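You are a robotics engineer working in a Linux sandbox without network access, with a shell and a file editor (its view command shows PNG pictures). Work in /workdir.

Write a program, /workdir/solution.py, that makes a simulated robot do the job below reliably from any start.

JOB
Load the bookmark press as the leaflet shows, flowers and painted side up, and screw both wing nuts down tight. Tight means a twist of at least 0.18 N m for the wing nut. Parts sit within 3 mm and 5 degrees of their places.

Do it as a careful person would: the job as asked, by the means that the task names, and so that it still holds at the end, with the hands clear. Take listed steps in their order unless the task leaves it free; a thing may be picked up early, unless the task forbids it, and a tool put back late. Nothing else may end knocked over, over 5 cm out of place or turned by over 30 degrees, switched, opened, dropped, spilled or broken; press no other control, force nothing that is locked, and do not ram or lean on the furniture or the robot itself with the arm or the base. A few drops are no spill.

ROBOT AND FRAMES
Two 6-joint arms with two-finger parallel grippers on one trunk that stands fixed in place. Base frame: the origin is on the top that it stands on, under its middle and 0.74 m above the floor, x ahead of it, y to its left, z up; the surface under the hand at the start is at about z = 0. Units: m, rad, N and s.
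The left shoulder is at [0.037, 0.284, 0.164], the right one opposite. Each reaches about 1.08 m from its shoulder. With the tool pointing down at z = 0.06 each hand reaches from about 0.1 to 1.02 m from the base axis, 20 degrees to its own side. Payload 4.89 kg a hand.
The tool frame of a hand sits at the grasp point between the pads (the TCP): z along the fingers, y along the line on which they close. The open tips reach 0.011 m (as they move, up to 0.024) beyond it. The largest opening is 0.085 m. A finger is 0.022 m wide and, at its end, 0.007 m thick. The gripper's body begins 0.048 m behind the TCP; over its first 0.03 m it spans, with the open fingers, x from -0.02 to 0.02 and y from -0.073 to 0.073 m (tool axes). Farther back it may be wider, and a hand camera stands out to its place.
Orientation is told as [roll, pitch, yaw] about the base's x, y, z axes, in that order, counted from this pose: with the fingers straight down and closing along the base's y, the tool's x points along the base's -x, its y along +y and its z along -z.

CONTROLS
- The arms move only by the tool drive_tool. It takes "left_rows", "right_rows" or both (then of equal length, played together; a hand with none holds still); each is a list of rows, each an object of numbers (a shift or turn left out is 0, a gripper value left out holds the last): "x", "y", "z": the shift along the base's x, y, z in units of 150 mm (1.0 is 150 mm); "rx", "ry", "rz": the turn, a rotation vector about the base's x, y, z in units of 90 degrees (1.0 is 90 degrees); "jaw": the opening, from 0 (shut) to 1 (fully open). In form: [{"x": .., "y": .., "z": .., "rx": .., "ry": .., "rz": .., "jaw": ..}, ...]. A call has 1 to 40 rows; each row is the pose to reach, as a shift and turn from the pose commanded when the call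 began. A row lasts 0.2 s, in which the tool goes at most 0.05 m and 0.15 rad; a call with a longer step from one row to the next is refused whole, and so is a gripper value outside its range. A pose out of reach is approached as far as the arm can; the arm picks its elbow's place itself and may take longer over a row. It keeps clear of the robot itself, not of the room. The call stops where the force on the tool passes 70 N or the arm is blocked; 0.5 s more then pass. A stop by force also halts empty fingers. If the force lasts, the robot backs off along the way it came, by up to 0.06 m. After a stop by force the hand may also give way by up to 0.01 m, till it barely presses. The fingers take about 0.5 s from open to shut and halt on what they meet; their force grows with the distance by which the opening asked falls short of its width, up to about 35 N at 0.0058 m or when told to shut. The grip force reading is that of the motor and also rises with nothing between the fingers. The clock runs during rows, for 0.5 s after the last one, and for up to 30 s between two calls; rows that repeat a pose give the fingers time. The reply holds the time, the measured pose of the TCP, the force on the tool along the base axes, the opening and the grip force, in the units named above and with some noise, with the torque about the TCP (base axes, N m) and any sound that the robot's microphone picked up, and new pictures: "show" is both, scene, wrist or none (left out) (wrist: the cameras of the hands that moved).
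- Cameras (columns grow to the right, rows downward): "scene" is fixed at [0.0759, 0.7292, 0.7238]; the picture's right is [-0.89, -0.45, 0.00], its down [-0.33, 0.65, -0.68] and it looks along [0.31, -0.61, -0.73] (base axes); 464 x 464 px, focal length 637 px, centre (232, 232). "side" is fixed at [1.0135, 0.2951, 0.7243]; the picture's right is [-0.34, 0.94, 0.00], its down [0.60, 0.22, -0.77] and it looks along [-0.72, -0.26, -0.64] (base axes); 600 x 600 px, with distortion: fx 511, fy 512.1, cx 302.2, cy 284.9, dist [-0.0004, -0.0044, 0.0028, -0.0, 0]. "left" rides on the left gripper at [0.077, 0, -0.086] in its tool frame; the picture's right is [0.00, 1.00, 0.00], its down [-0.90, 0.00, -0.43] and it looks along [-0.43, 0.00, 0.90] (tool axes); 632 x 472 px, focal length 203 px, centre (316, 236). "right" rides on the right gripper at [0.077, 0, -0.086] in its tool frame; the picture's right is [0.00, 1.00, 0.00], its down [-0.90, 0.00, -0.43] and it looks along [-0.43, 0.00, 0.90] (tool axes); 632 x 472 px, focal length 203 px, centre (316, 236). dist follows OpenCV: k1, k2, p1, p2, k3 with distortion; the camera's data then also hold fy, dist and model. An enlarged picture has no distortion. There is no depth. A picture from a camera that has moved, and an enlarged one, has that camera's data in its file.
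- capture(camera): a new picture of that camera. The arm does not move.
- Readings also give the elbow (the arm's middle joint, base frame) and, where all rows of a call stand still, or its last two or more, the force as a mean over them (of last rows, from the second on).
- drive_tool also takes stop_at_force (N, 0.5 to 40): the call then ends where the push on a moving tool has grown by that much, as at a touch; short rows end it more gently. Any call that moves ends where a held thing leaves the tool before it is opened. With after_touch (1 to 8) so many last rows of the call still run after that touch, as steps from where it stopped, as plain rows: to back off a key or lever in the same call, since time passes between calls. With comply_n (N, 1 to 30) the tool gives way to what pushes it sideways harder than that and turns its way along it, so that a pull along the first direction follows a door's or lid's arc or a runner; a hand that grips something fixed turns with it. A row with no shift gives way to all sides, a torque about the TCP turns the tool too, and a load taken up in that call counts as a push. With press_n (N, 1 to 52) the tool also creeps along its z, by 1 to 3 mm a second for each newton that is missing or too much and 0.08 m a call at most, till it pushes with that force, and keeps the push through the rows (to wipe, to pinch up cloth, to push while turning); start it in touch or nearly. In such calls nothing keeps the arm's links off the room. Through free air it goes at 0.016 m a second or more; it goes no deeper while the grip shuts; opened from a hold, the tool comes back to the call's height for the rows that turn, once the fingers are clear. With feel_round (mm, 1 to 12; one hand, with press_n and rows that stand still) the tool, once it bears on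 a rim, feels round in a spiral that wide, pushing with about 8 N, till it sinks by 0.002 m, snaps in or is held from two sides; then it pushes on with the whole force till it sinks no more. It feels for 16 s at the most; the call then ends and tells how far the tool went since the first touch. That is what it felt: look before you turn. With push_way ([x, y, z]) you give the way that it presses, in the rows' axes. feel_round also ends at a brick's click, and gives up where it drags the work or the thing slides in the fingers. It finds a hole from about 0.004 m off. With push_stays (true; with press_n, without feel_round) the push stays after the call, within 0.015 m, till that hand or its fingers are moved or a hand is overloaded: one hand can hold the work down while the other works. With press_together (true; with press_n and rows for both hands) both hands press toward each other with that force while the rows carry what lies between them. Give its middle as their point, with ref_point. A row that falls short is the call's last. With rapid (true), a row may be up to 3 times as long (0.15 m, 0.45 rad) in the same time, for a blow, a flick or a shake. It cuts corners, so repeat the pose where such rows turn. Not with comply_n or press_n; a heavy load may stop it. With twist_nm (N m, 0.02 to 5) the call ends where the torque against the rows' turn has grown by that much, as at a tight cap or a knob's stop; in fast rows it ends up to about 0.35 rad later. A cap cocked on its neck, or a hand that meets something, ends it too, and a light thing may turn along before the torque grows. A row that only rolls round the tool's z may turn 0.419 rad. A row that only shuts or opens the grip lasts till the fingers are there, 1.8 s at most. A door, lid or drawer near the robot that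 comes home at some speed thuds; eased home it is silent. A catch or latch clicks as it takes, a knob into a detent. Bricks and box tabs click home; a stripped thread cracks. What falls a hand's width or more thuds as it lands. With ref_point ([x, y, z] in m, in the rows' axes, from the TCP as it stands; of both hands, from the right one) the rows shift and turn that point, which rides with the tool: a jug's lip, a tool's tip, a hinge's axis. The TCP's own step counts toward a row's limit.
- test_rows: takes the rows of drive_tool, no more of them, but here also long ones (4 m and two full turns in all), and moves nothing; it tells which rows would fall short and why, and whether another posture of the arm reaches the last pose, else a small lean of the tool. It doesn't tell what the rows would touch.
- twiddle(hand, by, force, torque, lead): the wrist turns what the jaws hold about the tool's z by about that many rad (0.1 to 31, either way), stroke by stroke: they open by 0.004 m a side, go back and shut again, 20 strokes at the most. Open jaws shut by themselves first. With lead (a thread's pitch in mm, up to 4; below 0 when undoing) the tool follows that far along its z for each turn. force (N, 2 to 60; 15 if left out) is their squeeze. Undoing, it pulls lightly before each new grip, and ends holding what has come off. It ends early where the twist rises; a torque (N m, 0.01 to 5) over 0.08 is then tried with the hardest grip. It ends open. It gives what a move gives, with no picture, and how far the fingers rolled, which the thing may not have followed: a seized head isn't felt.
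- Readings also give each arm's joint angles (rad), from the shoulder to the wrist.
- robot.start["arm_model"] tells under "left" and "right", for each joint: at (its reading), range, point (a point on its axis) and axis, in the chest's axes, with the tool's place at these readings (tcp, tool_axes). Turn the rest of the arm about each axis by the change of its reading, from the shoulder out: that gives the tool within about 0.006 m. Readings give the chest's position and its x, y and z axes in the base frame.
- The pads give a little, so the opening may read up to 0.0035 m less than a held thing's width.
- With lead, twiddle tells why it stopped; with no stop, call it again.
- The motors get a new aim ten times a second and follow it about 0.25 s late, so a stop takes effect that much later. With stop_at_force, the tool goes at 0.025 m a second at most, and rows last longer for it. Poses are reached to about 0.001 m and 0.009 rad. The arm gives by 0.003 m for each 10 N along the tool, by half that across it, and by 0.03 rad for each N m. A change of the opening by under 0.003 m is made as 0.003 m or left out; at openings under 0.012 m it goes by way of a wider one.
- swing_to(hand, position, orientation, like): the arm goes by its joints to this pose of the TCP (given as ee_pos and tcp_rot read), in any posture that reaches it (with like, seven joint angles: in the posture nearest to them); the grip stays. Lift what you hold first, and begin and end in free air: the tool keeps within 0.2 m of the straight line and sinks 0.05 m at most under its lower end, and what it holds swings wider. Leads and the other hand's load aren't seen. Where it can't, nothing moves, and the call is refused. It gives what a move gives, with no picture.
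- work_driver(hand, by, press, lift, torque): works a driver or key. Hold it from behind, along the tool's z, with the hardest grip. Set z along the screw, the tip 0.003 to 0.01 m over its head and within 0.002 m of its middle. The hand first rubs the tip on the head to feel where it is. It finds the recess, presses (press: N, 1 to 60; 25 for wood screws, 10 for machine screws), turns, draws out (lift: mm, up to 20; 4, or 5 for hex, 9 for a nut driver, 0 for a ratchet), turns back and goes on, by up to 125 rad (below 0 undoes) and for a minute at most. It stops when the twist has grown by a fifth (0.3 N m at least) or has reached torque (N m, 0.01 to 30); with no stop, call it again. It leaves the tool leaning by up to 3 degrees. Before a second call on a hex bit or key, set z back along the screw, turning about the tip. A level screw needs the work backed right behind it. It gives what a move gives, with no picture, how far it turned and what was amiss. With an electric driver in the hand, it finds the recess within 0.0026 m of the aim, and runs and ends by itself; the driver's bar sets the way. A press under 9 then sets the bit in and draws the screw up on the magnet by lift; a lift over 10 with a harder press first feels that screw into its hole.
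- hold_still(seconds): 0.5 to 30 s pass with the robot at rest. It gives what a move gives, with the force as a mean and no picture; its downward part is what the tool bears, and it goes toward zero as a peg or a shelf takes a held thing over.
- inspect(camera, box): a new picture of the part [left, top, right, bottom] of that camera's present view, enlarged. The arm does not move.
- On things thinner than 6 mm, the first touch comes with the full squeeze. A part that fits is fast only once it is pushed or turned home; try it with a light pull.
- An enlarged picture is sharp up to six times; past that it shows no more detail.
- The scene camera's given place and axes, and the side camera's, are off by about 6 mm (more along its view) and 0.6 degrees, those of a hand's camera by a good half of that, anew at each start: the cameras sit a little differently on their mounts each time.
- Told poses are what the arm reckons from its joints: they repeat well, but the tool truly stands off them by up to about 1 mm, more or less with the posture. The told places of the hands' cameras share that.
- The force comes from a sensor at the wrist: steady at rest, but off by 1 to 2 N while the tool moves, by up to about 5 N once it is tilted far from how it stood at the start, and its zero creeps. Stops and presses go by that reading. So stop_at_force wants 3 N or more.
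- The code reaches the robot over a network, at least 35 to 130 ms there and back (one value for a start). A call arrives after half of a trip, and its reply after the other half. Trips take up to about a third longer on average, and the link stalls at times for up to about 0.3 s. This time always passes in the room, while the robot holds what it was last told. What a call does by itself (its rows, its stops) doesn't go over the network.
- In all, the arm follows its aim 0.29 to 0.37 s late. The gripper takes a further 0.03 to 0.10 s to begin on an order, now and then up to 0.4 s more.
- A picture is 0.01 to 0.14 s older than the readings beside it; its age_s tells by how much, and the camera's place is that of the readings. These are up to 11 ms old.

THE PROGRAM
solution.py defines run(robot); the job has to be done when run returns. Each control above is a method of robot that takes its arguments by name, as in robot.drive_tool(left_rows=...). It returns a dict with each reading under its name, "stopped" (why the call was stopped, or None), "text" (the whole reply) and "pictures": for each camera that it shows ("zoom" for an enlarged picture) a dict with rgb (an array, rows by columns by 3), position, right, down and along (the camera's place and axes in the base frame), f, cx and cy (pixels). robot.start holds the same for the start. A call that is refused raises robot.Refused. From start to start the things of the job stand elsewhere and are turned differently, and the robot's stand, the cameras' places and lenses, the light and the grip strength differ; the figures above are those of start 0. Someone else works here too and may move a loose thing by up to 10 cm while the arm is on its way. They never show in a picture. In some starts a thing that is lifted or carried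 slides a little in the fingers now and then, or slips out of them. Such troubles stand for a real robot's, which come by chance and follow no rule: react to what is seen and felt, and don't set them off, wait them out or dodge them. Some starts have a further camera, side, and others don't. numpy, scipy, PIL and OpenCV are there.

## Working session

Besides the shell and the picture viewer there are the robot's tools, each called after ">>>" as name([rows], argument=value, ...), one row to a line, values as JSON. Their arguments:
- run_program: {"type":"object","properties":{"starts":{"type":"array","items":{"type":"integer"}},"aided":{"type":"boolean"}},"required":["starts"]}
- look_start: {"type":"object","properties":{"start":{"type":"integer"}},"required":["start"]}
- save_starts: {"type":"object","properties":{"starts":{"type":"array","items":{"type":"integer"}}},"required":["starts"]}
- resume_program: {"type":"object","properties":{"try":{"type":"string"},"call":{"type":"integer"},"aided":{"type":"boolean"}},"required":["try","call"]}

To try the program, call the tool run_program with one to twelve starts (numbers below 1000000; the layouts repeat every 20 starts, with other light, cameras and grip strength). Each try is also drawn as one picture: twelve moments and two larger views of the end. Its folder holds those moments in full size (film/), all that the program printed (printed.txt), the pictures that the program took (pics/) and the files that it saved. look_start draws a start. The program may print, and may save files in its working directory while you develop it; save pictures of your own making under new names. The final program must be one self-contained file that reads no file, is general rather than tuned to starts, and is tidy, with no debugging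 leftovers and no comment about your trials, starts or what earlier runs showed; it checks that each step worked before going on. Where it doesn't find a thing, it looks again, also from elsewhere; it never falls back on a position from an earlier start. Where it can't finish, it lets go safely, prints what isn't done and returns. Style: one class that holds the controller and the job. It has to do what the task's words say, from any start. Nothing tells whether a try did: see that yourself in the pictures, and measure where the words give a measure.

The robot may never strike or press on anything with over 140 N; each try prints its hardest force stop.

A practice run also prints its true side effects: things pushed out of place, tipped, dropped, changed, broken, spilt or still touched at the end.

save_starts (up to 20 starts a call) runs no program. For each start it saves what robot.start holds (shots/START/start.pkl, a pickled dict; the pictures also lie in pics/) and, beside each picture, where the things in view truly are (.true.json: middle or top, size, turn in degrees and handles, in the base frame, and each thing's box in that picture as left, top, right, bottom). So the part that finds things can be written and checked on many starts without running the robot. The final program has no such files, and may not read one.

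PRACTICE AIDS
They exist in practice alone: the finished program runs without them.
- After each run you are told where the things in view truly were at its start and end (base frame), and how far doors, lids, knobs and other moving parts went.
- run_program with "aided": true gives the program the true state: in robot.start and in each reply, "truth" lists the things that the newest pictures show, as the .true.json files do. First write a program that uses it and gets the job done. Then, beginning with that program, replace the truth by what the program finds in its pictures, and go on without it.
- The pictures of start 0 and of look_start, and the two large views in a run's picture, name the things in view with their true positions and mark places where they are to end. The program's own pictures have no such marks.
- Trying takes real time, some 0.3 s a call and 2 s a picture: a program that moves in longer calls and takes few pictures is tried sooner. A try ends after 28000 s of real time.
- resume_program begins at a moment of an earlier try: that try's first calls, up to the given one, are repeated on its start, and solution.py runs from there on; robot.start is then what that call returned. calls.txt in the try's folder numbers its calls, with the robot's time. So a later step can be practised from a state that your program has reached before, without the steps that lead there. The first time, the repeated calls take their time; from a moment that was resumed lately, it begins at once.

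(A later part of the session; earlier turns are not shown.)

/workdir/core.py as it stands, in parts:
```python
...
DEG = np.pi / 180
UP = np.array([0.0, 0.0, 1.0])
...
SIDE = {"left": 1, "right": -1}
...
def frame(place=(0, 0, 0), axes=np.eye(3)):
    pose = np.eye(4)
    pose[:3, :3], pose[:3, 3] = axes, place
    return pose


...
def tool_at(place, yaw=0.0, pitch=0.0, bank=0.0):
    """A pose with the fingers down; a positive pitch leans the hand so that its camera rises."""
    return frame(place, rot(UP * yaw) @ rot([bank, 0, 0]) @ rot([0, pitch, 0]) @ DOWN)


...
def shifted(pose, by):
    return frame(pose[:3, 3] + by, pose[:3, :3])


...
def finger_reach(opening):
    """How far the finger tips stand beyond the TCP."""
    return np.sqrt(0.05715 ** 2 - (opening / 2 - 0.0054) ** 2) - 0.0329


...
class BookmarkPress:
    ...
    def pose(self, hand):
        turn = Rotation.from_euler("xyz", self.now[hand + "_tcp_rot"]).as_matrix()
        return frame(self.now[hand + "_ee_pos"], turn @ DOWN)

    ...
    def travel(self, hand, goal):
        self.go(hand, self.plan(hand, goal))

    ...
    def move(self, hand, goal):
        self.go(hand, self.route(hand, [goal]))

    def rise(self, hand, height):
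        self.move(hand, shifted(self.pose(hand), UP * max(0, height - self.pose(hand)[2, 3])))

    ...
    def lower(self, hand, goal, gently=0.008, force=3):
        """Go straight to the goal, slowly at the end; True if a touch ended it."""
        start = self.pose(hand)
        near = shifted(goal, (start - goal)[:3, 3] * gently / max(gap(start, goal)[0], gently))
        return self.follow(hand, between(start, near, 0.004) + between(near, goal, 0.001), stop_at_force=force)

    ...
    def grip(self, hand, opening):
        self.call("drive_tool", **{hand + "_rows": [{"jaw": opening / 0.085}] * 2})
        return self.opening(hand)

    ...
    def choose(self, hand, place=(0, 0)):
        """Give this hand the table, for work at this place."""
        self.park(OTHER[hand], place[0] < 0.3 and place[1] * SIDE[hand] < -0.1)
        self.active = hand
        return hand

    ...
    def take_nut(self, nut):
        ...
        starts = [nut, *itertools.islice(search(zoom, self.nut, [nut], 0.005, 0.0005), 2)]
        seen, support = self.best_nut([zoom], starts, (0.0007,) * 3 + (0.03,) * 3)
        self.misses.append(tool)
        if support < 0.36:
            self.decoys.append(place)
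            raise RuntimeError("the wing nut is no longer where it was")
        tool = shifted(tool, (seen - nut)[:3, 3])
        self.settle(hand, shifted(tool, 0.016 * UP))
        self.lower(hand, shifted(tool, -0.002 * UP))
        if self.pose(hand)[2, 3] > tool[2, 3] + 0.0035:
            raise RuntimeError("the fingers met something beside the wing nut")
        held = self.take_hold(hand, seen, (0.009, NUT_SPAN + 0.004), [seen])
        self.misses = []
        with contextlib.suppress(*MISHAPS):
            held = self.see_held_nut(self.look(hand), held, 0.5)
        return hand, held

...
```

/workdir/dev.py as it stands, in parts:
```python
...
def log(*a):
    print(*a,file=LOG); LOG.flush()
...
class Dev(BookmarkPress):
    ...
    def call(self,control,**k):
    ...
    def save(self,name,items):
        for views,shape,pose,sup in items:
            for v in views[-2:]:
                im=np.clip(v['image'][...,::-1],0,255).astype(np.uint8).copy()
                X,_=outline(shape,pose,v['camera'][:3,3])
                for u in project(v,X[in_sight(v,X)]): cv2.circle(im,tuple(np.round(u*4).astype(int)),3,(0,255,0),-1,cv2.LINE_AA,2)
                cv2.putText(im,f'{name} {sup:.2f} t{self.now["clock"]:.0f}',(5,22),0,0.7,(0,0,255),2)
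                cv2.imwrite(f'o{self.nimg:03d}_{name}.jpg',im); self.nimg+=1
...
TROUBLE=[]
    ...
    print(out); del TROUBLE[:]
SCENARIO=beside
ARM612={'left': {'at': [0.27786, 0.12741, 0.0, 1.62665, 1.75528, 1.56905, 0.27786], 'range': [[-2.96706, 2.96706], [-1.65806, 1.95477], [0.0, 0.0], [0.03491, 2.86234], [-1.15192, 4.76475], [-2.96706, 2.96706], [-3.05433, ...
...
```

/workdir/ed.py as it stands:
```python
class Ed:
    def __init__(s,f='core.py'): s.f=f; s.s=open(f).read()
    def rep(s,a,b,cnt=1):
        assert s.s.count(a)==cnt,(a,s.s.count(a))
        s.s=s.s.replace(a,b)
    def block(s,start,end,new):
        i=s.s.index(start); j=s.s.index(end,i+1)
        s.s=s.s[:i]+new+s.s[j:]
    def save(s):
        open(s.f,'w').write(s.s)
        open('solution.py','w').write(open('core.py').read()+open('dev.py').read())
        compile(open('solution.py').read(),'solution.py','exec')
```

```bash
cd /workdir && awk '/fasten/{f=1} f' runs/064_start756/log.txt | grep "DROP\|!!!\|find_nut  \|set_down\|start_thread\|pinches\|stop_at_force\|TRUTH wing" | cut -c1-190 | head -70
```

```text
   -> find_nut  [112.2 -113.9 15.9 h-51.5 t89.5]  
     pinches 26 [(33, 91), (43, 101), (59, 111), (66, 91)] roll -17
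     . 582.1 {'stop_at_force': 3} row 11 (right hand): F by as mu [0.1074, -0.117, 0.0314] 0.675 F [0.2, 0.0, 0.9] Mz 0.0 w 0.04 []
   . 595.6 {'stop_at_force': 3}  [0.3774, 0.1204, 0.0293] 0.924 F [-1.6, -0.8, -0.3] Mz 0.04 w 0.0315 []
DROP 598.4
 !!! 598.4 fasten DROP
         TRUTH wing nut (0.37, 0.111, 0.006) -30.0 118
   -> find_nut  [369.7 111.5 5.6 h-31.7 t116.1]  
     pinches 0 [] roll 0
     . 635.2 {'stop_at_force': 3} row 12 (left hand): F by as muc [0.3758, 0.1199, 0.0254] 1.054 F [1.1, -1.6, 1.1] Mz -0.04 w 0.0405 []
   !!! 640.4 take_nut stopped in row 3 (left hand): the held thing left the tool; the commanded pose is now the measured one
         TRUTH wing nut (0.369, 0.11, 0.006) -38.0 114
   -> find_nut  [368.2 109.9 5.9 h-39.3 t111.2]  
     pinches 0 [] roll 6
     . 673.2 {'stop_at_force': 3} row 13 (left hand): F by as muc [0.3777, 0.1187, 0.0259] 0.782 F [1.1, -0.5, 0.9] Mz -0.03 w 0.04 []
   !!! 677.7 take_nut stopped in row 3 (left hand): the held thing left the tool; the commanded pose is now the measured one
         TRUTH wing nut (0.37, 0.106, 0.007) -40.0 90
   -> find_nut  [370.0 106.6 8.8 h-40.5 t89.0]  
     pinches 0 [] roll -18
     . 710.6 {'stop_at_force': 3}  [0.3807, 0.1189, 0.0293] 0.757 F [2.2, -1.9, 0.6] Mz -0.2 w 0.0405 []
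   !!! 714.2 take_nut the left hand does not hold its part
         TRUTH wing nut (0.372, 0.103, 0.007) -25.0 90
   -> find_nut  [166.7 344.8 15.9 h-74.9 t89.0]  
     pinches 20 [(58, 91), (144, 91), (145, 101), (180, 91)] roll 18
     . 842.5 {'stop_at_force': 3} row 13 (left hand): F by as muc [0.1767, 0.3381, 0.0351] 2.632 F [1.0, -1.5, 0.4] Mz -0.02 w 0.04 []
   . 862.7 {'stop_at_force': 3}  [0.3618, 0.1326, 0.0309] -2.26 F [1.1, -0.5, 3.0] Mz -0.15 w 0.0267 []
DROP 865.4
 !!! 865.4 fasten DROP
         TRUTH wing nut (0.357, 0.122, 0.006) 2.0 118
         TRUTH wing nut (0.375, 0.098, 0.007) -33.0 90
   -> find_nut  [356.6 122.9 5.5 h1.1 t117.5]  
     pinches 0 [] roll 1
     . 892.8 {'stop_at_force': 3} row 4 (left hand): F by as much [0.3613, 0.1282, 0.034] 0.771 F [1.3, -0.9, 1.8] Mz -0.03 w 0.04 []
   !!! 892.8 take_nut the fingers met something beside the wing nut
         TRUTH wing nut (0.375, 0.098, 0.007) -34.0 90
   -> find_nut  [356.5 123.0 5.6 h1.2 t117.6]  
     pinches 0 [] roll 2
     . 920.7 {'stop_at_force': 3} row 4 (left hand): F by as much [0.3619, 0.1282, 0.0342] 0.782 F [0.6, 0.0, 2.0] Mz -0.02 w 0.0405 []
   !!! 920.7 take_nut the fingers met something beside the wing nut
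         TRUTH wing nut (0.374, 0.099, 0.007) -34.0 90
   -> find_nut  [356.7 122.8 5.5 h2.7 t116.6]  
     pinches 0 [] roll 0
     . 950.7 {'stop_at_force': 3} row 4 (left hand): F by as much [0.3614, 0.1274, 0.0345] 0.775 F [1.3, -0.4, 2.4] Mz -0.03 w 0.04 []
   !!! 950.7 take_nut the fingers met something beside the wing nut
   -> find_nut  [356.7 122.8 5.6 h1.3 t117.6]  
     pinches 0 [] roll 2
     . 979.5 {'stop_at_force': 3} row 4 (left hand): F by as much [0.3615, 0.1276, 0.0346] 0.786 F [0.4, 0.4, 1.6] Mz 0.01 w 0.0395 []
   !!! 979.5 take_nut the fingers met something beside the wing nut
         TRUTH wing nut (0.374, 0.098, 0.007) -35.0 90
   -> find_nut  [356.7 122.8 5.5 h1.3 t117.6]  
     pinches 0 [] roll 1
     . 1009.2 {'stop_at_force': 3} row 4 (left hand): F by as much [0.3613, 0.1286, 0.0343] 0.782 F [1.4, -0.6, 1.6] Mz -0.03 w 0.04 []
   !!! 1009.2 take_nut the fingers met something beside the wing nut
   -> find_nut  [356.7 122.6 5.5 h2.9 t116.4]  
     pinches 0 [] roll 0
     . 1039.8 {'stop_at_force': 3} row 4 (left hand): F by as much [0.3614, 0.1281, 0.0343] 0.778 F [0.9, -0.9, 2.3] Mz -0.04 w 0.04 []
   !!! 1039.8 take_nut the fingers met something beside the wing nut
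   -> find_nut  [356.8 122.8 5.5 h2.6 t116.6]  
     pinches 0 [] roll 0
     . 1070.5 {'stop_at_force': 3} row 4 (left hand): F by as much [0.3618, 0.1283, 0.0342] 0.785 F [0.7, -0.7, 2.3] Mz -0.04 w 0.04 []
   !!! 1070.5 take_nut the fingers met something beside the wing nut
```

```bash
cd /workdir && cat > e1.py <<'E'
from ed import Ed
e=Ed('dev.py')
e.rep('SCENARIO=beside','''def shut(d):
    import re
    for hand in SIDE: d.rise(hand,0.34)
    d.choose('left'); h='left'; x=0.2
    steps=[{'jaw':float(o/0.085)} for o in np.arange(0.0298,0.037,0.0034)[::-1]]
    for name,rows,o,back in (('jump',steps[-1:]*3,{},0),('steps',steps+steps[-1:],{},0),('x3',[r for r in steps for _ in range(3)],{},0),('comply jump',steps[-1:]*3,dict(comply_n=2),0),('press jump',steps[-1:]*3,dict(press_n=2),0),('back.5 jump',steps[-1:]*3,{},0.0005),('back.9 jump',steps[-1:]*3,{},0.0009)):
        out=[]
        for k in range(3):
            d.grip(h,0.04); tool=tool_at([0.25+0.01*k,0.15,finger_reach(0.04)],0.4*k,10*DEG*k)
            d.travel(h,shifted(tool,0.03*UP)) if not out and name=='jump' else d.move(h,shifted(tool,0.016*UP))
            t=d.lower(h,shifted(tool,-0.004*UP)); z0=d.pose(h)[2,3]; f0=d.now[h+'_ft_force'][2]
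            if back: d.move(h,shifted(d.pose(h),back*UP))
            r=d.call('drive_tool',left_rows=rows,**o)
            out.append((t,f0,[l[-40:] for l in r['text'].split('\\n') if 'hardest' in l],bool(r['stopped']),r[h+'_ft_force'][2],round((d.pose(h)[2,3]-z0)*1000,1)))
            d.move(h,shifted(d.pose(h),0.01*UP))
        log(name,out)
    log(r['text'])
    d.rise(h,0.2)
SCENARIO=shut''')
e.save()
E
python3 e1.py
```

```text
(no output)
```

>>> run_program(starts=[744])

```text
start 744: the program ran to its end; ended at 206 s after 117 calls; force stops 0; side effects: none; picture: runs/065_start744/film.png
truly, at the start (base frame, m): bookmark press base middle [0.368, 0.092, 0.031], turned -54.0 degrees; corrugated card middle [0.388, 0.251, 0.021], turned 0.0 degrees; pansy blotter middle [0.373, -0.318, 0.022], turned -3.0 degrees; corrugated card middle [0.378, -0.234, 0.021], turned -3.0 degrees; daisy blotter middle [0.388, 0.419, 0.022], turned 0.0 degrees; corrugated card middle [0.388, 0.335, 0.021], turned 0.0 degrees; painted press board middle [0.384, -0.15, 0.025], turned -3.0 degrees; wing nut middle [0.171, 0.224, 0.007], turned 10.0 degrees; wing nut middle [0.163, -0.176, 0.007], turned -170.0 degrees; bookmark press leaflet middle [0.607, 0.05, 0.133], turned -90.0 degrees; card rest board middle [0.355, 0.335, 0.01], turned -90.0 degrees; brush washer plug middle [0.824, 0.2, 0.06], turned 90.0 degrees; blotter rest board middle [0.346, -0.232, 0.01], turned -93.0 degrees; brush washer cord middle [0.863, 0.195, 0.009]; pencil sharpener crank middle [0.937, -0.21, 0.119], turned to -0.0 degrees (shut 0.0, open 360.0); bud vase middle [0.85, 0.0, 0.067], turned 0.0 degrees
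truly, at the end (base frame, m): bookmark press base middle [0.369, 0.093, 0.031], turned -55.0 degrees; corrugated card middle [0.388, 0.251, 0.021], turned 0.0 degrees; pansy blotter middle [0.373, -0.318, 0.022], turned -3.0 degrees; corrugated card middle [0.378, -0.234, 0.021], turned -3.0 degrees; daisy blotter middle [0.388, 0.419, 0.022], turned 0.0 degrees; corrugated card middle [0.388, 0.335, 0.021], turned 0.0 degrees; painted press board middle [0.384, -0.15, 0.025], turned -3.0 degrees; wing nut middle [0.171, 0.224, 0.007], turned 10.0 degrees; wing nut middle [0.163, -0.176, 0.007], turned -170.0 degrees; card rest board middle [0.355, 0.335, 0.01], turned -90.0 degrees; bookmark press leaflet middle [0.607, 0.05, 0.133], turned -90.0 degrees; blotter rest board middle [0.346, -0.232, 0.01], turned -93.0 degrees
truly, parts that move: pencil sharpener crank turns from 0 (shut) to 360 (open) degrees: -0 at the start, -0 to -0 on the way, -0 at the end; pencil sharpener shavings tray slides from 0 (shut) to 55 (open) mm: 0 at the start, 0 to 0 on the way, 0 at the end
```

```bash
cd /workdir && grep -v "^ \." runs/065_start744/log.txt | cut -c1-420 | head -40
```

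```text
jump [(True, 0.6, [], False, 3.3, np.float64(1.0)), (True, 0.7, [], False, 3.1, np.float64(0.8)), (True, 0.9, [], False, 0.7, np.float64(0.0))]
steps [(True, 1.0, [], False, 4.6, np.float64(1.2)), (True, 1.0, [], False, 4.0, np.float64(1.0)), (True, 0.7, [], False, 1.0, np.float64(0.0))]
x3 [(True, 0.3, [], False, 4.3, np.float64(1.2)), (True, 0.5, [], False, 4.9, np.float64(1.1)), (True, 0.1, [], False, 0.1, np.float64(-0.1))]
comply jump [(True, 0.3, [], False, 0.5, np.float64(1.3)), (True, 1.4, [], False, 2.6, np.float64(1.0)), (True, 0.7, [], False, 0.8, np.float64(0.0))]
press jump [(True, 0.7, [], False, 0.8, np.float64(1.1)), (True, 1.8, [], False, 1.0, np.float64(0.9)), (True, 0.5, [], False, 1.0, np.float64(-0.9))]
back.5 jump [(True, 0.6, [], False, 2.9, np.float64(0.9)), (True, 0.6, [], False, 1.9, np.float64(1.0)), (True, 0.2, [], False, 0.1, np.float64(0.7))]
back.9 jump [(True, 1.2, [], False, 1.4, np.float64(1.2)), (True, 1.9, [], False, 1.0, np.float64(1.1)), (True, 0.6, [], False, 1.3, np.float64(0.4))]
clock: 203.1
left_ee_pos: [0.2699, 0.15, 0.0269]
left_tcp_rot: [-0.002, 0.347, 0.792]
left_ft_force: [-1.3, -0.7, 1.3]
left_mean force: [-1.22, -0.93, 1.06]
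left_moment: [0.12, -0.19, 0.02]
left_grip_width: 0.03
left_grasp_force: 0.1
left_joint angles: [0.264, -0.038, 0.0, 2.55, 2.337, 1.269, 1.028]
left_elbow: [0.0419, 0.418, 0.5891]
right_ee_pos: [0.3798, -0.3305, 0.4496]
right_tcp_rot: [0.0, -0.002, 0.0]
right_ft_force: [-0.1, 0.2, 0.1]
right_mean force: [0.07, 0.14, 0.0]
right_moment: [-0.03, -0.02, -0.01]
right_grip_width: 0.0852
right_grasp_force: 0.0
right_joint angles: [-0.143, -0.396, 0.0, 1.614, 1.218, 1.571, -0.141]
right_elbow: [-0.102, -0.39, 0.556]
left joints allow a turn about the tool's z of: [4.014, -1.92]
chest position: [0.0001, -0.0001, 0.1639]
chest axes: [[1.0, 0.0, 0.0], [0.0, 1.0, 0.0], [0.0, 0.0, 1.0]]
mount {'left': [76.6, -0.6, -85.7], 'right': [77.3, -0.9, -86.6]} boards [] leaflet None cpu 0.32190427
```

```bash
cd /workdir && grep -n " 84[5-9]\.[0-9] s\| 85[01]\.[0-9] s" runs/064_start750/calls.txt; cat > e1.py <<'E'
from ed import Ed
e=Ed('dev.py')
e.rep('SCENARIO=shut','''def shut2(d):
    h='left'
    def show(r): log(r['clock'],r['stopped'],r[h+'_ee_pos'],r[h+'_ft_force'],r[h+'_grip_width'],r[h+'_grasp_force'],[l for l in r['text'].split('\\n') if 'hardest' in l or 'sound' in l])
    openings=np.arange(0.006,0.0405-0.003,0.0034)[::-1]
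    if MODE==0: show(d.call('drive_tool',left_rows=[{'jaw':float(o/0.085)} for o in openings]))
    if MODE==1:
        for o in openings: show(d.call('drive_tool',left_rows=[{'jaw':float(o/0.085)}]))
    if MODE==2: show(d.call('drive_tool',left_rows=[{'jaw':float(o/0.085)} for o in openings],press_n=2))
    print(open('log.txt').read()[:1500])
MODE=0
SCENARIO=shut2''')
e.save()
E
python3 e1.py
```

```text
639:639 847.9 s drive_tool
640:640 849.7 s drive_tool
641:641 851.2 s drive_tool
642:642 851.3 s capture
643:643 851.4 s inspect
644:644 851.8 s test_rows
```

>>> resume_program(try="064_start750", call=639, aided=true)

```text
start 750: the program ran to its end; ended at 851 s after 3 calls; force stops 0; side effects: fp nut0 is still touched; picture: runs/066_start750/film.png
truly, at the start (base frame, m): bookmark press base middle [0.354, 0.027, 0.031], turned -56.0 degrees; corrugated card middle [0.316, 0.258, 0.021], turned -11.0 degrees; pansy blotter middle [0.383, -0.304, 0.022], turned 3.0 degrees; corrugated card middle [0.378, -0.22, 0.021], turned 3.0 degrees; daisy blotter middle [0.349, 0.423, 0.022], turned -11.0 degrees; corrugated card middle [0.333, 0.34, 0.021], turned -11.0 degrees; painted press board middle [0.373, -0.136, 0.025], turned 3.0 degrees; wing nut middle [0.266, 0.159, 0.007], turned -109.0 degrees; wing nut middle [0.164, -0.162, 0.007], turned 48.0 degrees; bookmark press leaflet middle [0.612, 0.075, 0.133], turned -89.0 degrees; blotter rest board middle [0.345, -0.222, 0.01], turned -87.0 degrees; brush washer plug middle [0.824, 0.2, 0.06], turned 90.0 degrees; card rest board middle [0.3, 0.347, 0.01], turned -101.0 degrees; bud vase middle [0.85, 0.0, 0.067], turned 0.0 degrees
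truly, at the end (base frame, m): bookmark press base middle [0.354, 0.026, 0.031], turned -56.0 degrees; corrugated card middle [0.355, 0.027, 0.04], turned -56.0 degrees; pansy blotter middle [0.355, 0.027, 0.026], turned -56.0 degrees; corrugated card middle [0.354, 0.027, 0.022], turned -56.0 degrees; daisy blotter middle [0.354, 0.026, 0.035], turned -56.0 degrees; corrugated card middle [0.355, 0.027, 0.031], turned -56.0 degrees; painted press board middle [0.354, 0.026, 0.048], turned -56.0 degrees; wing nut middle [0.266, 0.159, 0.007], turned -109.0 degrees; wing nut middle [0.398, -0.039, 0.068], turned -175.0 degrees; card rest board middle [0.3, 0.347, 0.01], turned -101.0 degrees; bookmark press leaflet middle [0.612, 0.075, 0.133], turned -89.0 degrees; blotter rest board middle [0.345, -0.222, 0.01], turned -87.0 degrees
851.3 None [0.258, 0.162, 0.025] [-0.1, -0.4, 3.7] 0.032 43.6 []
```

```bash
cd /workdir && cat > e1.py <<'E'
from ed import Ed
e=Ed('dev.py')
e.rep("    print(open('log.txt').read()[:1500])\nMODE=0","""    if MODE==3:
        P=d.pose(h)
        for name,rows in (('jump',[0.0]),('late',[0.026,0.023,0.02]),('steps',openings),('x3',np.repeat(openings[:5],3)),('one',[0.0332,0.0332,0.0332,0.02])):
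            out=''
            for k in range(12):
                r=d.call('drive_tool',left_rows=[{'jaw':float(o/0.085)} for o in rows]); out+='X' if r['stopped'] else '.'
                d.grip(h,0.0405); d.move(h,shifted(P,0.004*UP)); d.lower(h,shifted(P,-0.002*UP))
            print(name,out,r[h+'_grip_width'],end='; ')
        return
    print(open('log.txt').read()[:1500])
MODE=3""")
e.save()
E
python3 e1.py
```

```text
(no output)
```

>>> resume_program(try="064_start750", call=639, aided=true)

```text
start 750: the program ran to its end; ended at 1340 s after 242 calls; force stops 12, the hardest at 70 N; side effects: none; picture: runs/067_start750/film.png
truly, at the start (base frame, m): bookmark press base middle [0.354, 0.027, 0.031], turned -56.0 degrees; corrugated card middle [0.316, 0.258, 0.021], turned -11.0 degrees; pansy blotter middle [0.383, -0.304, 0.022], turned 3.0 degrees; corrugated card middle [0.378, -0.22, 0.021], turned 3.0 degrees; daisy blotter middle [0.349, 0.423, 0.022], turned -11.0 degrees; corrugated card middle [0.333, 0.34, 0.021], turned -11.0 degrees; painted press board middle [0.373, -0.136, 0.025], turned 3.0 degrees; wing nut middle [0.266, 0.159, 0.007], turned -109.0 degrees; wing nut middle [0.164, -0.162, 0.007], turned 48.0 degrees; bookmark press leaflet middle [0.612, 0.075, 0.133], turned -89.0 degrees; blotter rest board middle [0.345, -0.222, 0.01], turned -87.0 degrees; brush washer plug middle [0.824, 0.2, 0.06], turned 90.0 degrees; card rest board middle [0.3, 0.347, 0.01], turned -101.0 degrees; bud vase middle [0.85, 0.0, 0.067], turned 0.0 degrees
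truly, at the end (base frame, m): bookmark press base middle [0.354, 0.026, 0.031], turned -56.0 degrees; corrugated card middle [0.355, 0.027, 0.04], turned -56.0 degrees; pansy blotter middle [0.355, 0.027, 0.026], turned -56.0 degrees; corrugated card middle [0.354, 0.027, 0.022], turned -56.0 degrees; daisy blotter middle [0.354, 0.026, 0.035], turned -56.0 degrees; corrugated card middle [0.355, 0.027, 0.031], turned -56.0 degrees; painted press board middle [0.354, 0.026, 0.048], turned -56.0 degrees; wing nut middle [0.29, 0.146, 0.009], turned 37.0 degrees; wing nut middle [0.398, -0.039, 0.068], turned -175.0 degrees; card rest board middle [0.3, 0.347, 0.01], turned -101.0 degrees; bookmark press leaflet middle [0.612, 0.075, 0.133], turned -89.0 degrees; blotter rest board middle [0.345, -0.222, 0.01], turned -87.0 degrees
jump .X...X..XX.. 0.0; late ............ 0.02; steps X.X.X..X...X 0.0235; x3 ..X...X..... 0.0215; one ......X.X... 0.02; FORCE 1316; FORCE 1303; FORCE 1209; FORCE 1173; FORCE 1142; FORCE 1091; FORCE 1060; FORCE 1034; FORCE 1017; FORCE 903; FORCE 897; FORCE 879
```

```bash
cd /workdir && python3 -c "import core" && cat > e1.py <<'E'
from ed import Ed
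e=Ed('dev.py')
e.rep("SCENARIO=shut2",'''def shut3(d):
    h='left'; P=shifted(d.pose(h),[-0.06,0,0]); d.move(h,shifted(d.pose(h),0.03*UP)); d.move(h,shifted(P,0.03*UP))
    openings=np.arange(0.006,0.0405-0.003,0.0034)[::-1][:5]; jaw=[{'jaw':float(o/0.085)} for o in openings]
    rising=[dict(r,z=float((finger_reach(o)-finger_reach(0.04))/0.15)) for r,o in zip(jaw,openings)]
    for name,rows,o,back in (('plain',jaw,{},0),('back.5',jaw,{},0.0005),('back1',jaw,{},0.001),('press',jaw,dict(press_n=1),0),('comply',jaw,dict(comply_n=1),0),('rising',rising,{},0)):
        out=''; F=[]; Z=[]
        for k in range(16):
            d.grip(h,0.04); d.move(h,shifted(P,0.005*UP)); d.lower(h,shifted(P,-0.004*UP)); z=d.pose(h)[2,3]
            if back: d.call('drive_tool',left_rows=[{'z':back/0.15}]*2)
            z1=d.pose(h)[2,3]
            r=d.call('drive_tool',left_rows=rows,**o); out+='X' if r['stopped'] else '.'; F.append(r[h+'_ft_force'][2]); Z.append((z1-z,d.pose(h)[2,3]-z))
        print(name,out,np.median(F).round(1),(np.median(Z,0)*1000).round(1),end='; ')
    del TROUBLE[:]
SCENARIO=shut3''')
e.save()
E
python3 e1.py
```

```text
(no output)
```

>>> resume_program(try="064_start750", call=639, aided=true)

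```text
start 750: the program ran to its end; ended at 1602 s after 420 calls; force stops 2, the hardest at 70 N; side effects: none; picture: runs/068_start750/film.png
truly, at the start (base frame, m): bookmark press base middle [0.354, 0.027, 0.031], turned -56.0 degrees; corrugated card middle [0.316, 0.258, 0.021], turned -11.0 degrees; pansy blotter middle [0.383, -0.304, 0.022], turned 3.0 degrees; corrugated card middle [0.378, -0.22, 0.021], turned 3.0 degrees; daisy blotter middle [0.349, 0.423, 0.022], turned -11.0 degrees; corrugated card middle [0.333, 0.34, 0.021], turned -11.0 degrees; painted press board middle [0.373, -0.136, 0.025], turned 3.0 degrees; wing nut middle [0.266, 0.159, 0.007], turned -109.0 degrees; wing nut middle [0.164, -0.162, 0.007], turned 48.0 degrees; bookmark press leaflet middle [0.612, 0.075, 0.133], turned -89.0 degrees; blotter rest board middle [0.345, -0.222, 0.01], turned -87.0 degrees; brush washer plug middle [0.824, 0.2, 0.06], turned 90.0 degrees; card rest board middle [0.3, 0.347, 0.01], turned -101.0 degrees; bud vase middle [0.85, 0.0, 0.067], turned 0.0 degrees
truly, at the end (base frame, m): bookmark press base middle [0.354, 0.026, 0.031], turned -56.0 degrees; corrugated card middle [0.355, 0.027, 0.04], turned -56.0 degrees; pansy blotter middle [0.355, 0.027, 0.026], turned -56.0 degrees; corrugated card middle [0.354, 0.027, 0.022], turned -56.0 degrees; daisy blotter middle [0.354, 0.026, 0.035], turned -56.0 degrees; corrugated card middle [0.355, 0.027, 0.031], turned -56.0 degrees; painted press board middle [0.354, 0.026, 0.048], turned -56.0 degrees; wing nut middle [0.266, 0.159, 0.007], turned -109.0 degrees; wing nut middle [0.398, -0.039, 0.068], turned -175.0 degrees; card rest board middle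 [0.3, 0.347, 0.01], turned -101.0 degrees; blotter rest board middle [0.345, -0.222, 0.01], turned -87.0 degrees; bookmark press leaflet middle [0.612, 0.075, 0.133], turned -89.0 degrees
plain ..............X. 5.0 [0.  1.4]; back.5 ..............X. 3.8 [0.  1.4]; back1 ................ 0.8 [1.1 1.6]; press ................ 0.6 [0.  1.5]; comply ................ 0.4 [0.  1.5]; rising ................ 0.8 [0.  1.5];
```

```bash
cd /workdir && cat > e1.py <<'E'
from ed import Ed
e=Ed()
e.rep('''        self.lower(hand, shifted(tool, -0.002 * UP))
        if self.pose(hand)[2, 3] > tool[2, 3] + 0.0035:
            raise RuntimeError("the fingers met something beside the wing nut")
''','''        touched = self.lower(hand, shifted(tool, -0.002 * UP))
        if self.pose(hand)[2, 3] > tool[2, 3] + 0.0035:
            raise RuntimeError("the fingers met something beside the wing nut")
        if touched:   # the tips move forward as they shut
            self.move(hand, self.pose(hand) @ frame(-0.001 * UP))
''')
e.save()
e=Ed('dev.py')
e.rep('SCENARIO=shut3','SCENARIO=nutdrops')
e.save()
E
python3 e1.py; cp core.py v/core_069.py
```

```text
(no output)
```

>>> run_program(starts=[761,765,767,774,779], aided=true)

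```text
start 761: the program ran to its end; ended at 1139 s after 817 calls; force stops 0; side effects: none; picture: runs/069_start761/film.png
truly, at the start (base frame, m): bookmark press base middle [0.302, 0.061, 0.031], turned -112.0 degrees; corrugated card middle [0.313, 0.275, 0.021], turned 0.0 degrees; pansy blotter middle [0.334, -0.338, 0.022], turned 4.0 degrees; corrugated card middle [0.329, -0.254, 0.021], turned 4.0 degrees; daisy blotter middle [0.314, 0.443, 0.022], turned 0.0 degrees; corrugated card middle [0.314, 0.359, 0.021], turned 0.0 degrees; painted press board middle [0.324, -0.17, 0.025], turned 4.0 degrees; wing nut middle [0.102, 0.225, 0.007], turned -131.0 degrees; wing nut middle [0.37, -0.081, 0.007], turned 98.0 degrees; bookmark press leaflet middle [0.563, 0.036, 0.133], turned -88.0 degrees; brush washer plug middle [0.774, 0.2, 0.06], turned 90.0 degrees; brush washer cord middle [0.813, 0.195, 0.009]; blotter rest board middle [0.296, -0.256, 0.01], turned -86.0 degrees; brush washer bowl middle [0.91, 0.202, 0.083], turned 90.0 degrees; brush washer scrub mat middle [0.91, 0.2, 0.057], turned to -0.0 degrees (shut 0.0, open 360.0); card rest board middle [0.281, 0.359, 0.01], turned -90.0 degrees
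truly, at the end (base frame, m): bookmark press base middle [0.301, 0.062, 0.031], turned -113.0 degrees; corrugated card middle [0.3, 0.062, 0.04], turned 67.0 degrees; pansy blotter middle [0.301, 0.063, 0.026], turned 67.0 degrees; corrugated card middle [0.3, 0.061, 0.022], turned 67.0 degrees; daisy blotter middle [0.3, 0.062, 0.035], turned 67.0 degrees; corrugated card middle [0.3, 0.062, 0.031], turned 67.0 degrees; painted press board middle [0.301, 0.062, 0.048], turned 67.0 degrees; wing nut middle [0.331, 0.134, 0.068], turned -175.0 degrees; wing nut middle [0.271, -0.01, 0.068], turned -176.0 degrees; bookmark press leaflet middle [0.563, 0.036, 0.133], turned -88.0 degrees; card rest board middle [0.281, 0.359, 0.01], turned -90.0 degrees; lid rest board middle [0.505, 0.15, -0.164], turned -90.0 degrees; blotter rest board middle [0.296, -0.256, 0.01], turned -86.0 degrees
truly, parts that move: brush washer scrub mat turns from 0 (shut) to 360 (open) degrees: -0 at the start, -0 to -0 on the way, -0 at the end
[(2, 2), (3, 2)]

start 765: the program ran to its end; ended at 1110 s after 804 calls; force stops 0; side effects: none; picture: runs/069_start765/film.png
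truly, at the start (base frame, m): bookmark press base middle [0.29, 0.061, 0.031], turned 159.0 degrees; corrugated card middle [0.371, 0.235, 0.021], turned 9.0 degrees; pansy blotter middle [0.375, -0.327, 0.022], turned 4.0 degrees; corrugated card middle [0.369, -0.243, 0.021], turned 4.0 degrees; daisy blotter middle [0.344, 0.401, 0.022], turned 9.0 degrees; corrugated card middle [0.358, 0.318, 0.021], turned 9.0 degrees; painted press board middle [0.362, -0.159, 0.025], turned 4.0 degrees; wing nut middle [0.384, 0.487, 0.007], turned 83.0 degrees; wing nut middle [0.219, -0.128, 0.011], turned 8.0 degrees; bookmark press leaflet middle [0.616, 0.008, 0.133], turned -91.0 degrees; blotter rest board middle [0.336, -0.246, 0.01], turned -86.0 degrees; card rest board middle [0.325, 0.313, 0.01], turned -81.0 degrees; pencil sharpener crank middle [0.937, -0.21, 0.119], turned to -0.0 degrees (shut 0.0, open 360.0)
truly, at the end (base frame, m): bookmark press base middle [0.29, 0.061, 0.031], turned 159.0 degrees; corrugated card middle [0.289, 0.06, 0.031], turned -21.0 degrees; pansy blotter middle [0.29, 0.061, 0.026], turned -21.0 degrees; corrugated card middle [0.289, 0.061, 0.022], turned -21.0 degrees; daisy blotter middle [0.289, 0.061, 0.035], turned -21.0 degrees; corrugated card middle [0.29, 0.06, 0.04], turned -21.0 degrees; painted press board middle [0.29, 0.061, 0.048], turned -21.0 degrees; wing nut middle [0.217, 0.089, 0.068], turned 5.0 degrees; wing nut middle [0.362, 0.033, 0.068], turned -175.0 degrees; bookmark press leaflet middle [0.616, 0.008, 0.133], turned -91.0 degrees; blotter rest board middle [0.336, -0.247, 0.01], turned -85.0 degrees; card rest board middle [0.325, 0.313, 0.01], turned -81.0 degrees
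truly, parts that move: pencil sharpener crank turns from 0 (shut) to 360 (open) degrees: -0 at the start, -0 to -0 on the way, -0 at the end
[(3, 2), (2, 2)]

start 767: the program ran to its end; ended at 1179 s after 835 calls; force stops 0; side effects: none; picture: runs/069_start767/film.png
truly, at the start (base frame, m): bookmark press base middle [0.32, -0.042, 0.031], turned 108.0 degrees; corrugated card middle [0.375, 0.163, 0.021], turned -2.0 degrees; pansy blotter middle [0.366, -0.421, 0.022], turned -1.0 degrees; corrugated card middle [0.367, -0.337, 0.021], turned -1.0 degrees; daisy blotter middle [0.381, 0.331, 0.022], turned -2.0 degrees; corrugated card middle [0.378, 0.247, 0.021], turned -2.0 degrees; painted press board middle [0.369, -0.253, 0.025], turned -1.0 degrees; wing nut middle [0.24, 0.141, 0.015], turned 166.0 degrees; wing nut middle [0.315, -0.179, 0.007], turned -7.0 degrees; bookmark press leaflet middle [0.607, -0.07, 0.133], turned -89.0 degrees; blotter rest board middle [0.334, -0.336, 0.01], turned -91.0 degrees; card rest board middle [0.345, 0.248, 0.01], turned -92.0 degrees; pencil sharpener crank middle [0.937, -0.31, 0.119], turned to -0.0 degrees (shut 0.0, open 360.0); bud vase middle [0.85, -0.1, 0.067], turned 0.0 degrees
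truly, at the end (base frame, m): bookmark press base middle [0.32, -0.042, 0.031], turned 108.0 degrees; corrugated card middle [0.319, -0.042, 0.031], turned -73.0 degrees; pansy blotter middle [0.319, -0.043, 0.026], turned -72.0 degrees; corrugated card middle [0.32, -0.042, 0.022], turned -72.0 degrees; daisy blotter middle [0.319, -0.043, 0.035], turned -72.0 degrees; corrugated card middle [0.319, -0.043, 0.04], turned -72.0 degrees; painted press board middle [0.319, -0.043, 0.048], turned -72.0 degrees; wing nut middle [0.296, 0.032, 0.068], turned -175.0 degrees; wing nut middle [0.344, -0.117, 0.068], turned 5.0 degrees; bookmark press leaflet middle [0.607, -0.07, 0.133], turned -89.0 degrees; card rest board middle [0.345, 0.248, 0.01], turned -92.0 degrees; blotter rest board middle [0.334, -0.336, 0.01], turned -91.0 degrees
truly, parts that move: pencil sharpener crank turns from 0 (shut) to 360 (open) degrees: -0 at the start, -0 to -0 on the way, -0 at the end
[(4, 2), (2, 2)]

start 774: the program ran to its end; ended at 1398 s after 1033 calls; force stops 0; side effects: none; picture: runs/069_start774/film.png
truly, at the start (base frame, m): bookmark press base middle [0.275, -0.003, 0.031], turned 23.0 degrees; corrugated card middle [0.323, 0.201, 0.021], turned -4.0 degrees; pansy blotter middle [0.329, -0.387, 0.022], turned 5.0 degrees; corrugated card middle [0.321, -0.304, 0.021], turned 5.0 degrees; daisy blotter middle [0.335, 0.369, 0.022], turned -4.0 degrees; corrugated card middle [0.329, 0.285, 0.021], turned -4.0 degrees; painted press board middle [0.314, -0.22, 0.025], turned 5.0 degrees; wing nut middle [0.195, 0.397, 0.016], turned 29.0 degrees; wing nut middle [0.119, -0.14, 0.007], turned 66.0 degrees; bookmark press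 leaflet middle [0.565, -0.002, 0.133], turned -92.0 degrees; pencil sharpener crank middle [0.887, -0.26, 0.119], turned to -0.0 degrees (shut 0.0, open 360.0); brush washer plug middle [0.774, 0.15, 0.06], turned 90.0 degrees; bud vase middle [0.8, -0.05, 0.067], turned 0.0 degrees; brush washer cord middle [0.813, 0.145, 0.009]; brush washer bowl middle [0.91, 0.152, 0.083], turned 90.0 degrees; card rest board middle [0.296, 0.287, 0.01], turned -94.0 degrees
truly, at the end (base frame, m): bookmark press base middle [0.275, -0.005, 0.031], turned 23.0 degrees; corrugated card middle [0.275, -0.005, 0.031], turned 24.0 degrees; pansy blotter middle [0.274, -0.005, 0.026], turned 23.0 degrees; corrugated card middle [0.275, -0.005, 0.022], turned 23.0 degrees; daisy blotter middle [0.275, -0.005, 0.035], turned 24.0 degrees; corrugated card middle [0.274, -0.005, 0.04], turned 24.0 degrees; painted press board middle [0.275, -0.004, 0.048], turned 23.0 degrees; wing nut middle [0.346, 0.026, 0.068], turned 5.0 degrees; wing nut middle [0.203, -0.036, 0.068], turned -174.0 degrees; bookmark press leaflet middle [0.565, -0.002, 0.133], turned -92.0 degrees; card rest board middle [0.296, 0.288, 0.01], turned -94.0 degrees; blotter rest board middle [0.289, -0.306, 0.01], turned -85.0 degrees; lid rest board middle [0.505, 0.1, -0.164], turned -90.0 degrees
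truly, parts that move: pencil sharpener crank turns from 0 (shut) to 360 (open) degrees: -0 at the start, -0 to -0 on the way, -0 at the end
[(3, 2), (5, 2)]

start 779: the program ran to its end; ended at 1222 s after 922 calls; force stops 0; side effects: none; picture: runs/069_start779/film.png
truly, at the start (base frame, m): bookmark press base middle [0.339, -0.045, 0.031], turned -64.0 degrees; corrugated card middle [0.374, 0.168, 0.021], turned 1.0 degrees; pansy blotter middle [0.384, -0.43, 0.022], turned -1.0 degrees; corrugated card middle [0.385, -0.346, 0.021], turned -1.0 degrees; daisy blotter middle [0.372, 0.336, 0.022], turned 1.0 degrees; corrugated card middle [0.373, 0.252, 0.021], turned 1.0 degrees; painted press board middle [0.386, -0.262, 0.025], turned -1.0 degrees; wing nut middle [0.181, 0.081, 0.007], turned 163.0 degrees; wing nut middle [0.374, -0.514, 0.007], turned 86.0 degrees; bookmark press leaflet middle [0.609, -0.011, 0.133], turned -91.0 degrees; blotter rest board middle [0.352, -0.346, 0.01], turned -91.0 degrees; bud vase middle [0.85, -0.1, 0.067], turned 0.0 degrees; card rest board middle [0.34, 0.252, 0.01], turned -89.0 degrees
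truly, at the end (base frame, m): bookmark press base middle [0.34, -0.044, 0.031], turned -64.0 degrees; corrugated card middle [0.34, -0.044, 0.031], turned -64.0 degrees; pansy blotter middle [0.34, -0.044, 0.026], turned -64.0 degrees; corrugated card middle [0.34, -0.044, 0.022], turned -64.0 degrees; daisy blotter middle [0.34, -0.045, 0.035], turned -64.0 degrees; corrugated card middle [0.339, -0.044, 0.04], turned -64.0 degrees; painted press board middle [0.34, -0.045, 0.048], turned -64.0 degrees; wing nut middle [0.305, 0.026, 0.068], turned -175.0 degrees; wing nut middle [0.374, -0.114, 0.068], turned -175.0 degrees; card rest board middle [0.34, 0.252, 0.01], turned -89.0 degrees; bookmark press leaflet middle [0.609, -0.011, 0.133], turned -91.0 degrees; blotter rest board middle [0.352, -0.346, 0.01], turned -91.0 degrees
[(3, 2), (6, 2)]
```

```bash
cd /workdir && cp core.py solution.py && awk 'length>120' core.py | head && wc -l solution.py && python3 -c "import ast;ast.parse(open('solution.py').read())" && grep -n "truth\|open(\|start [0-9]\|debug\|imwrite" solution.py | head -20
```

```text
1618 solution.py
```

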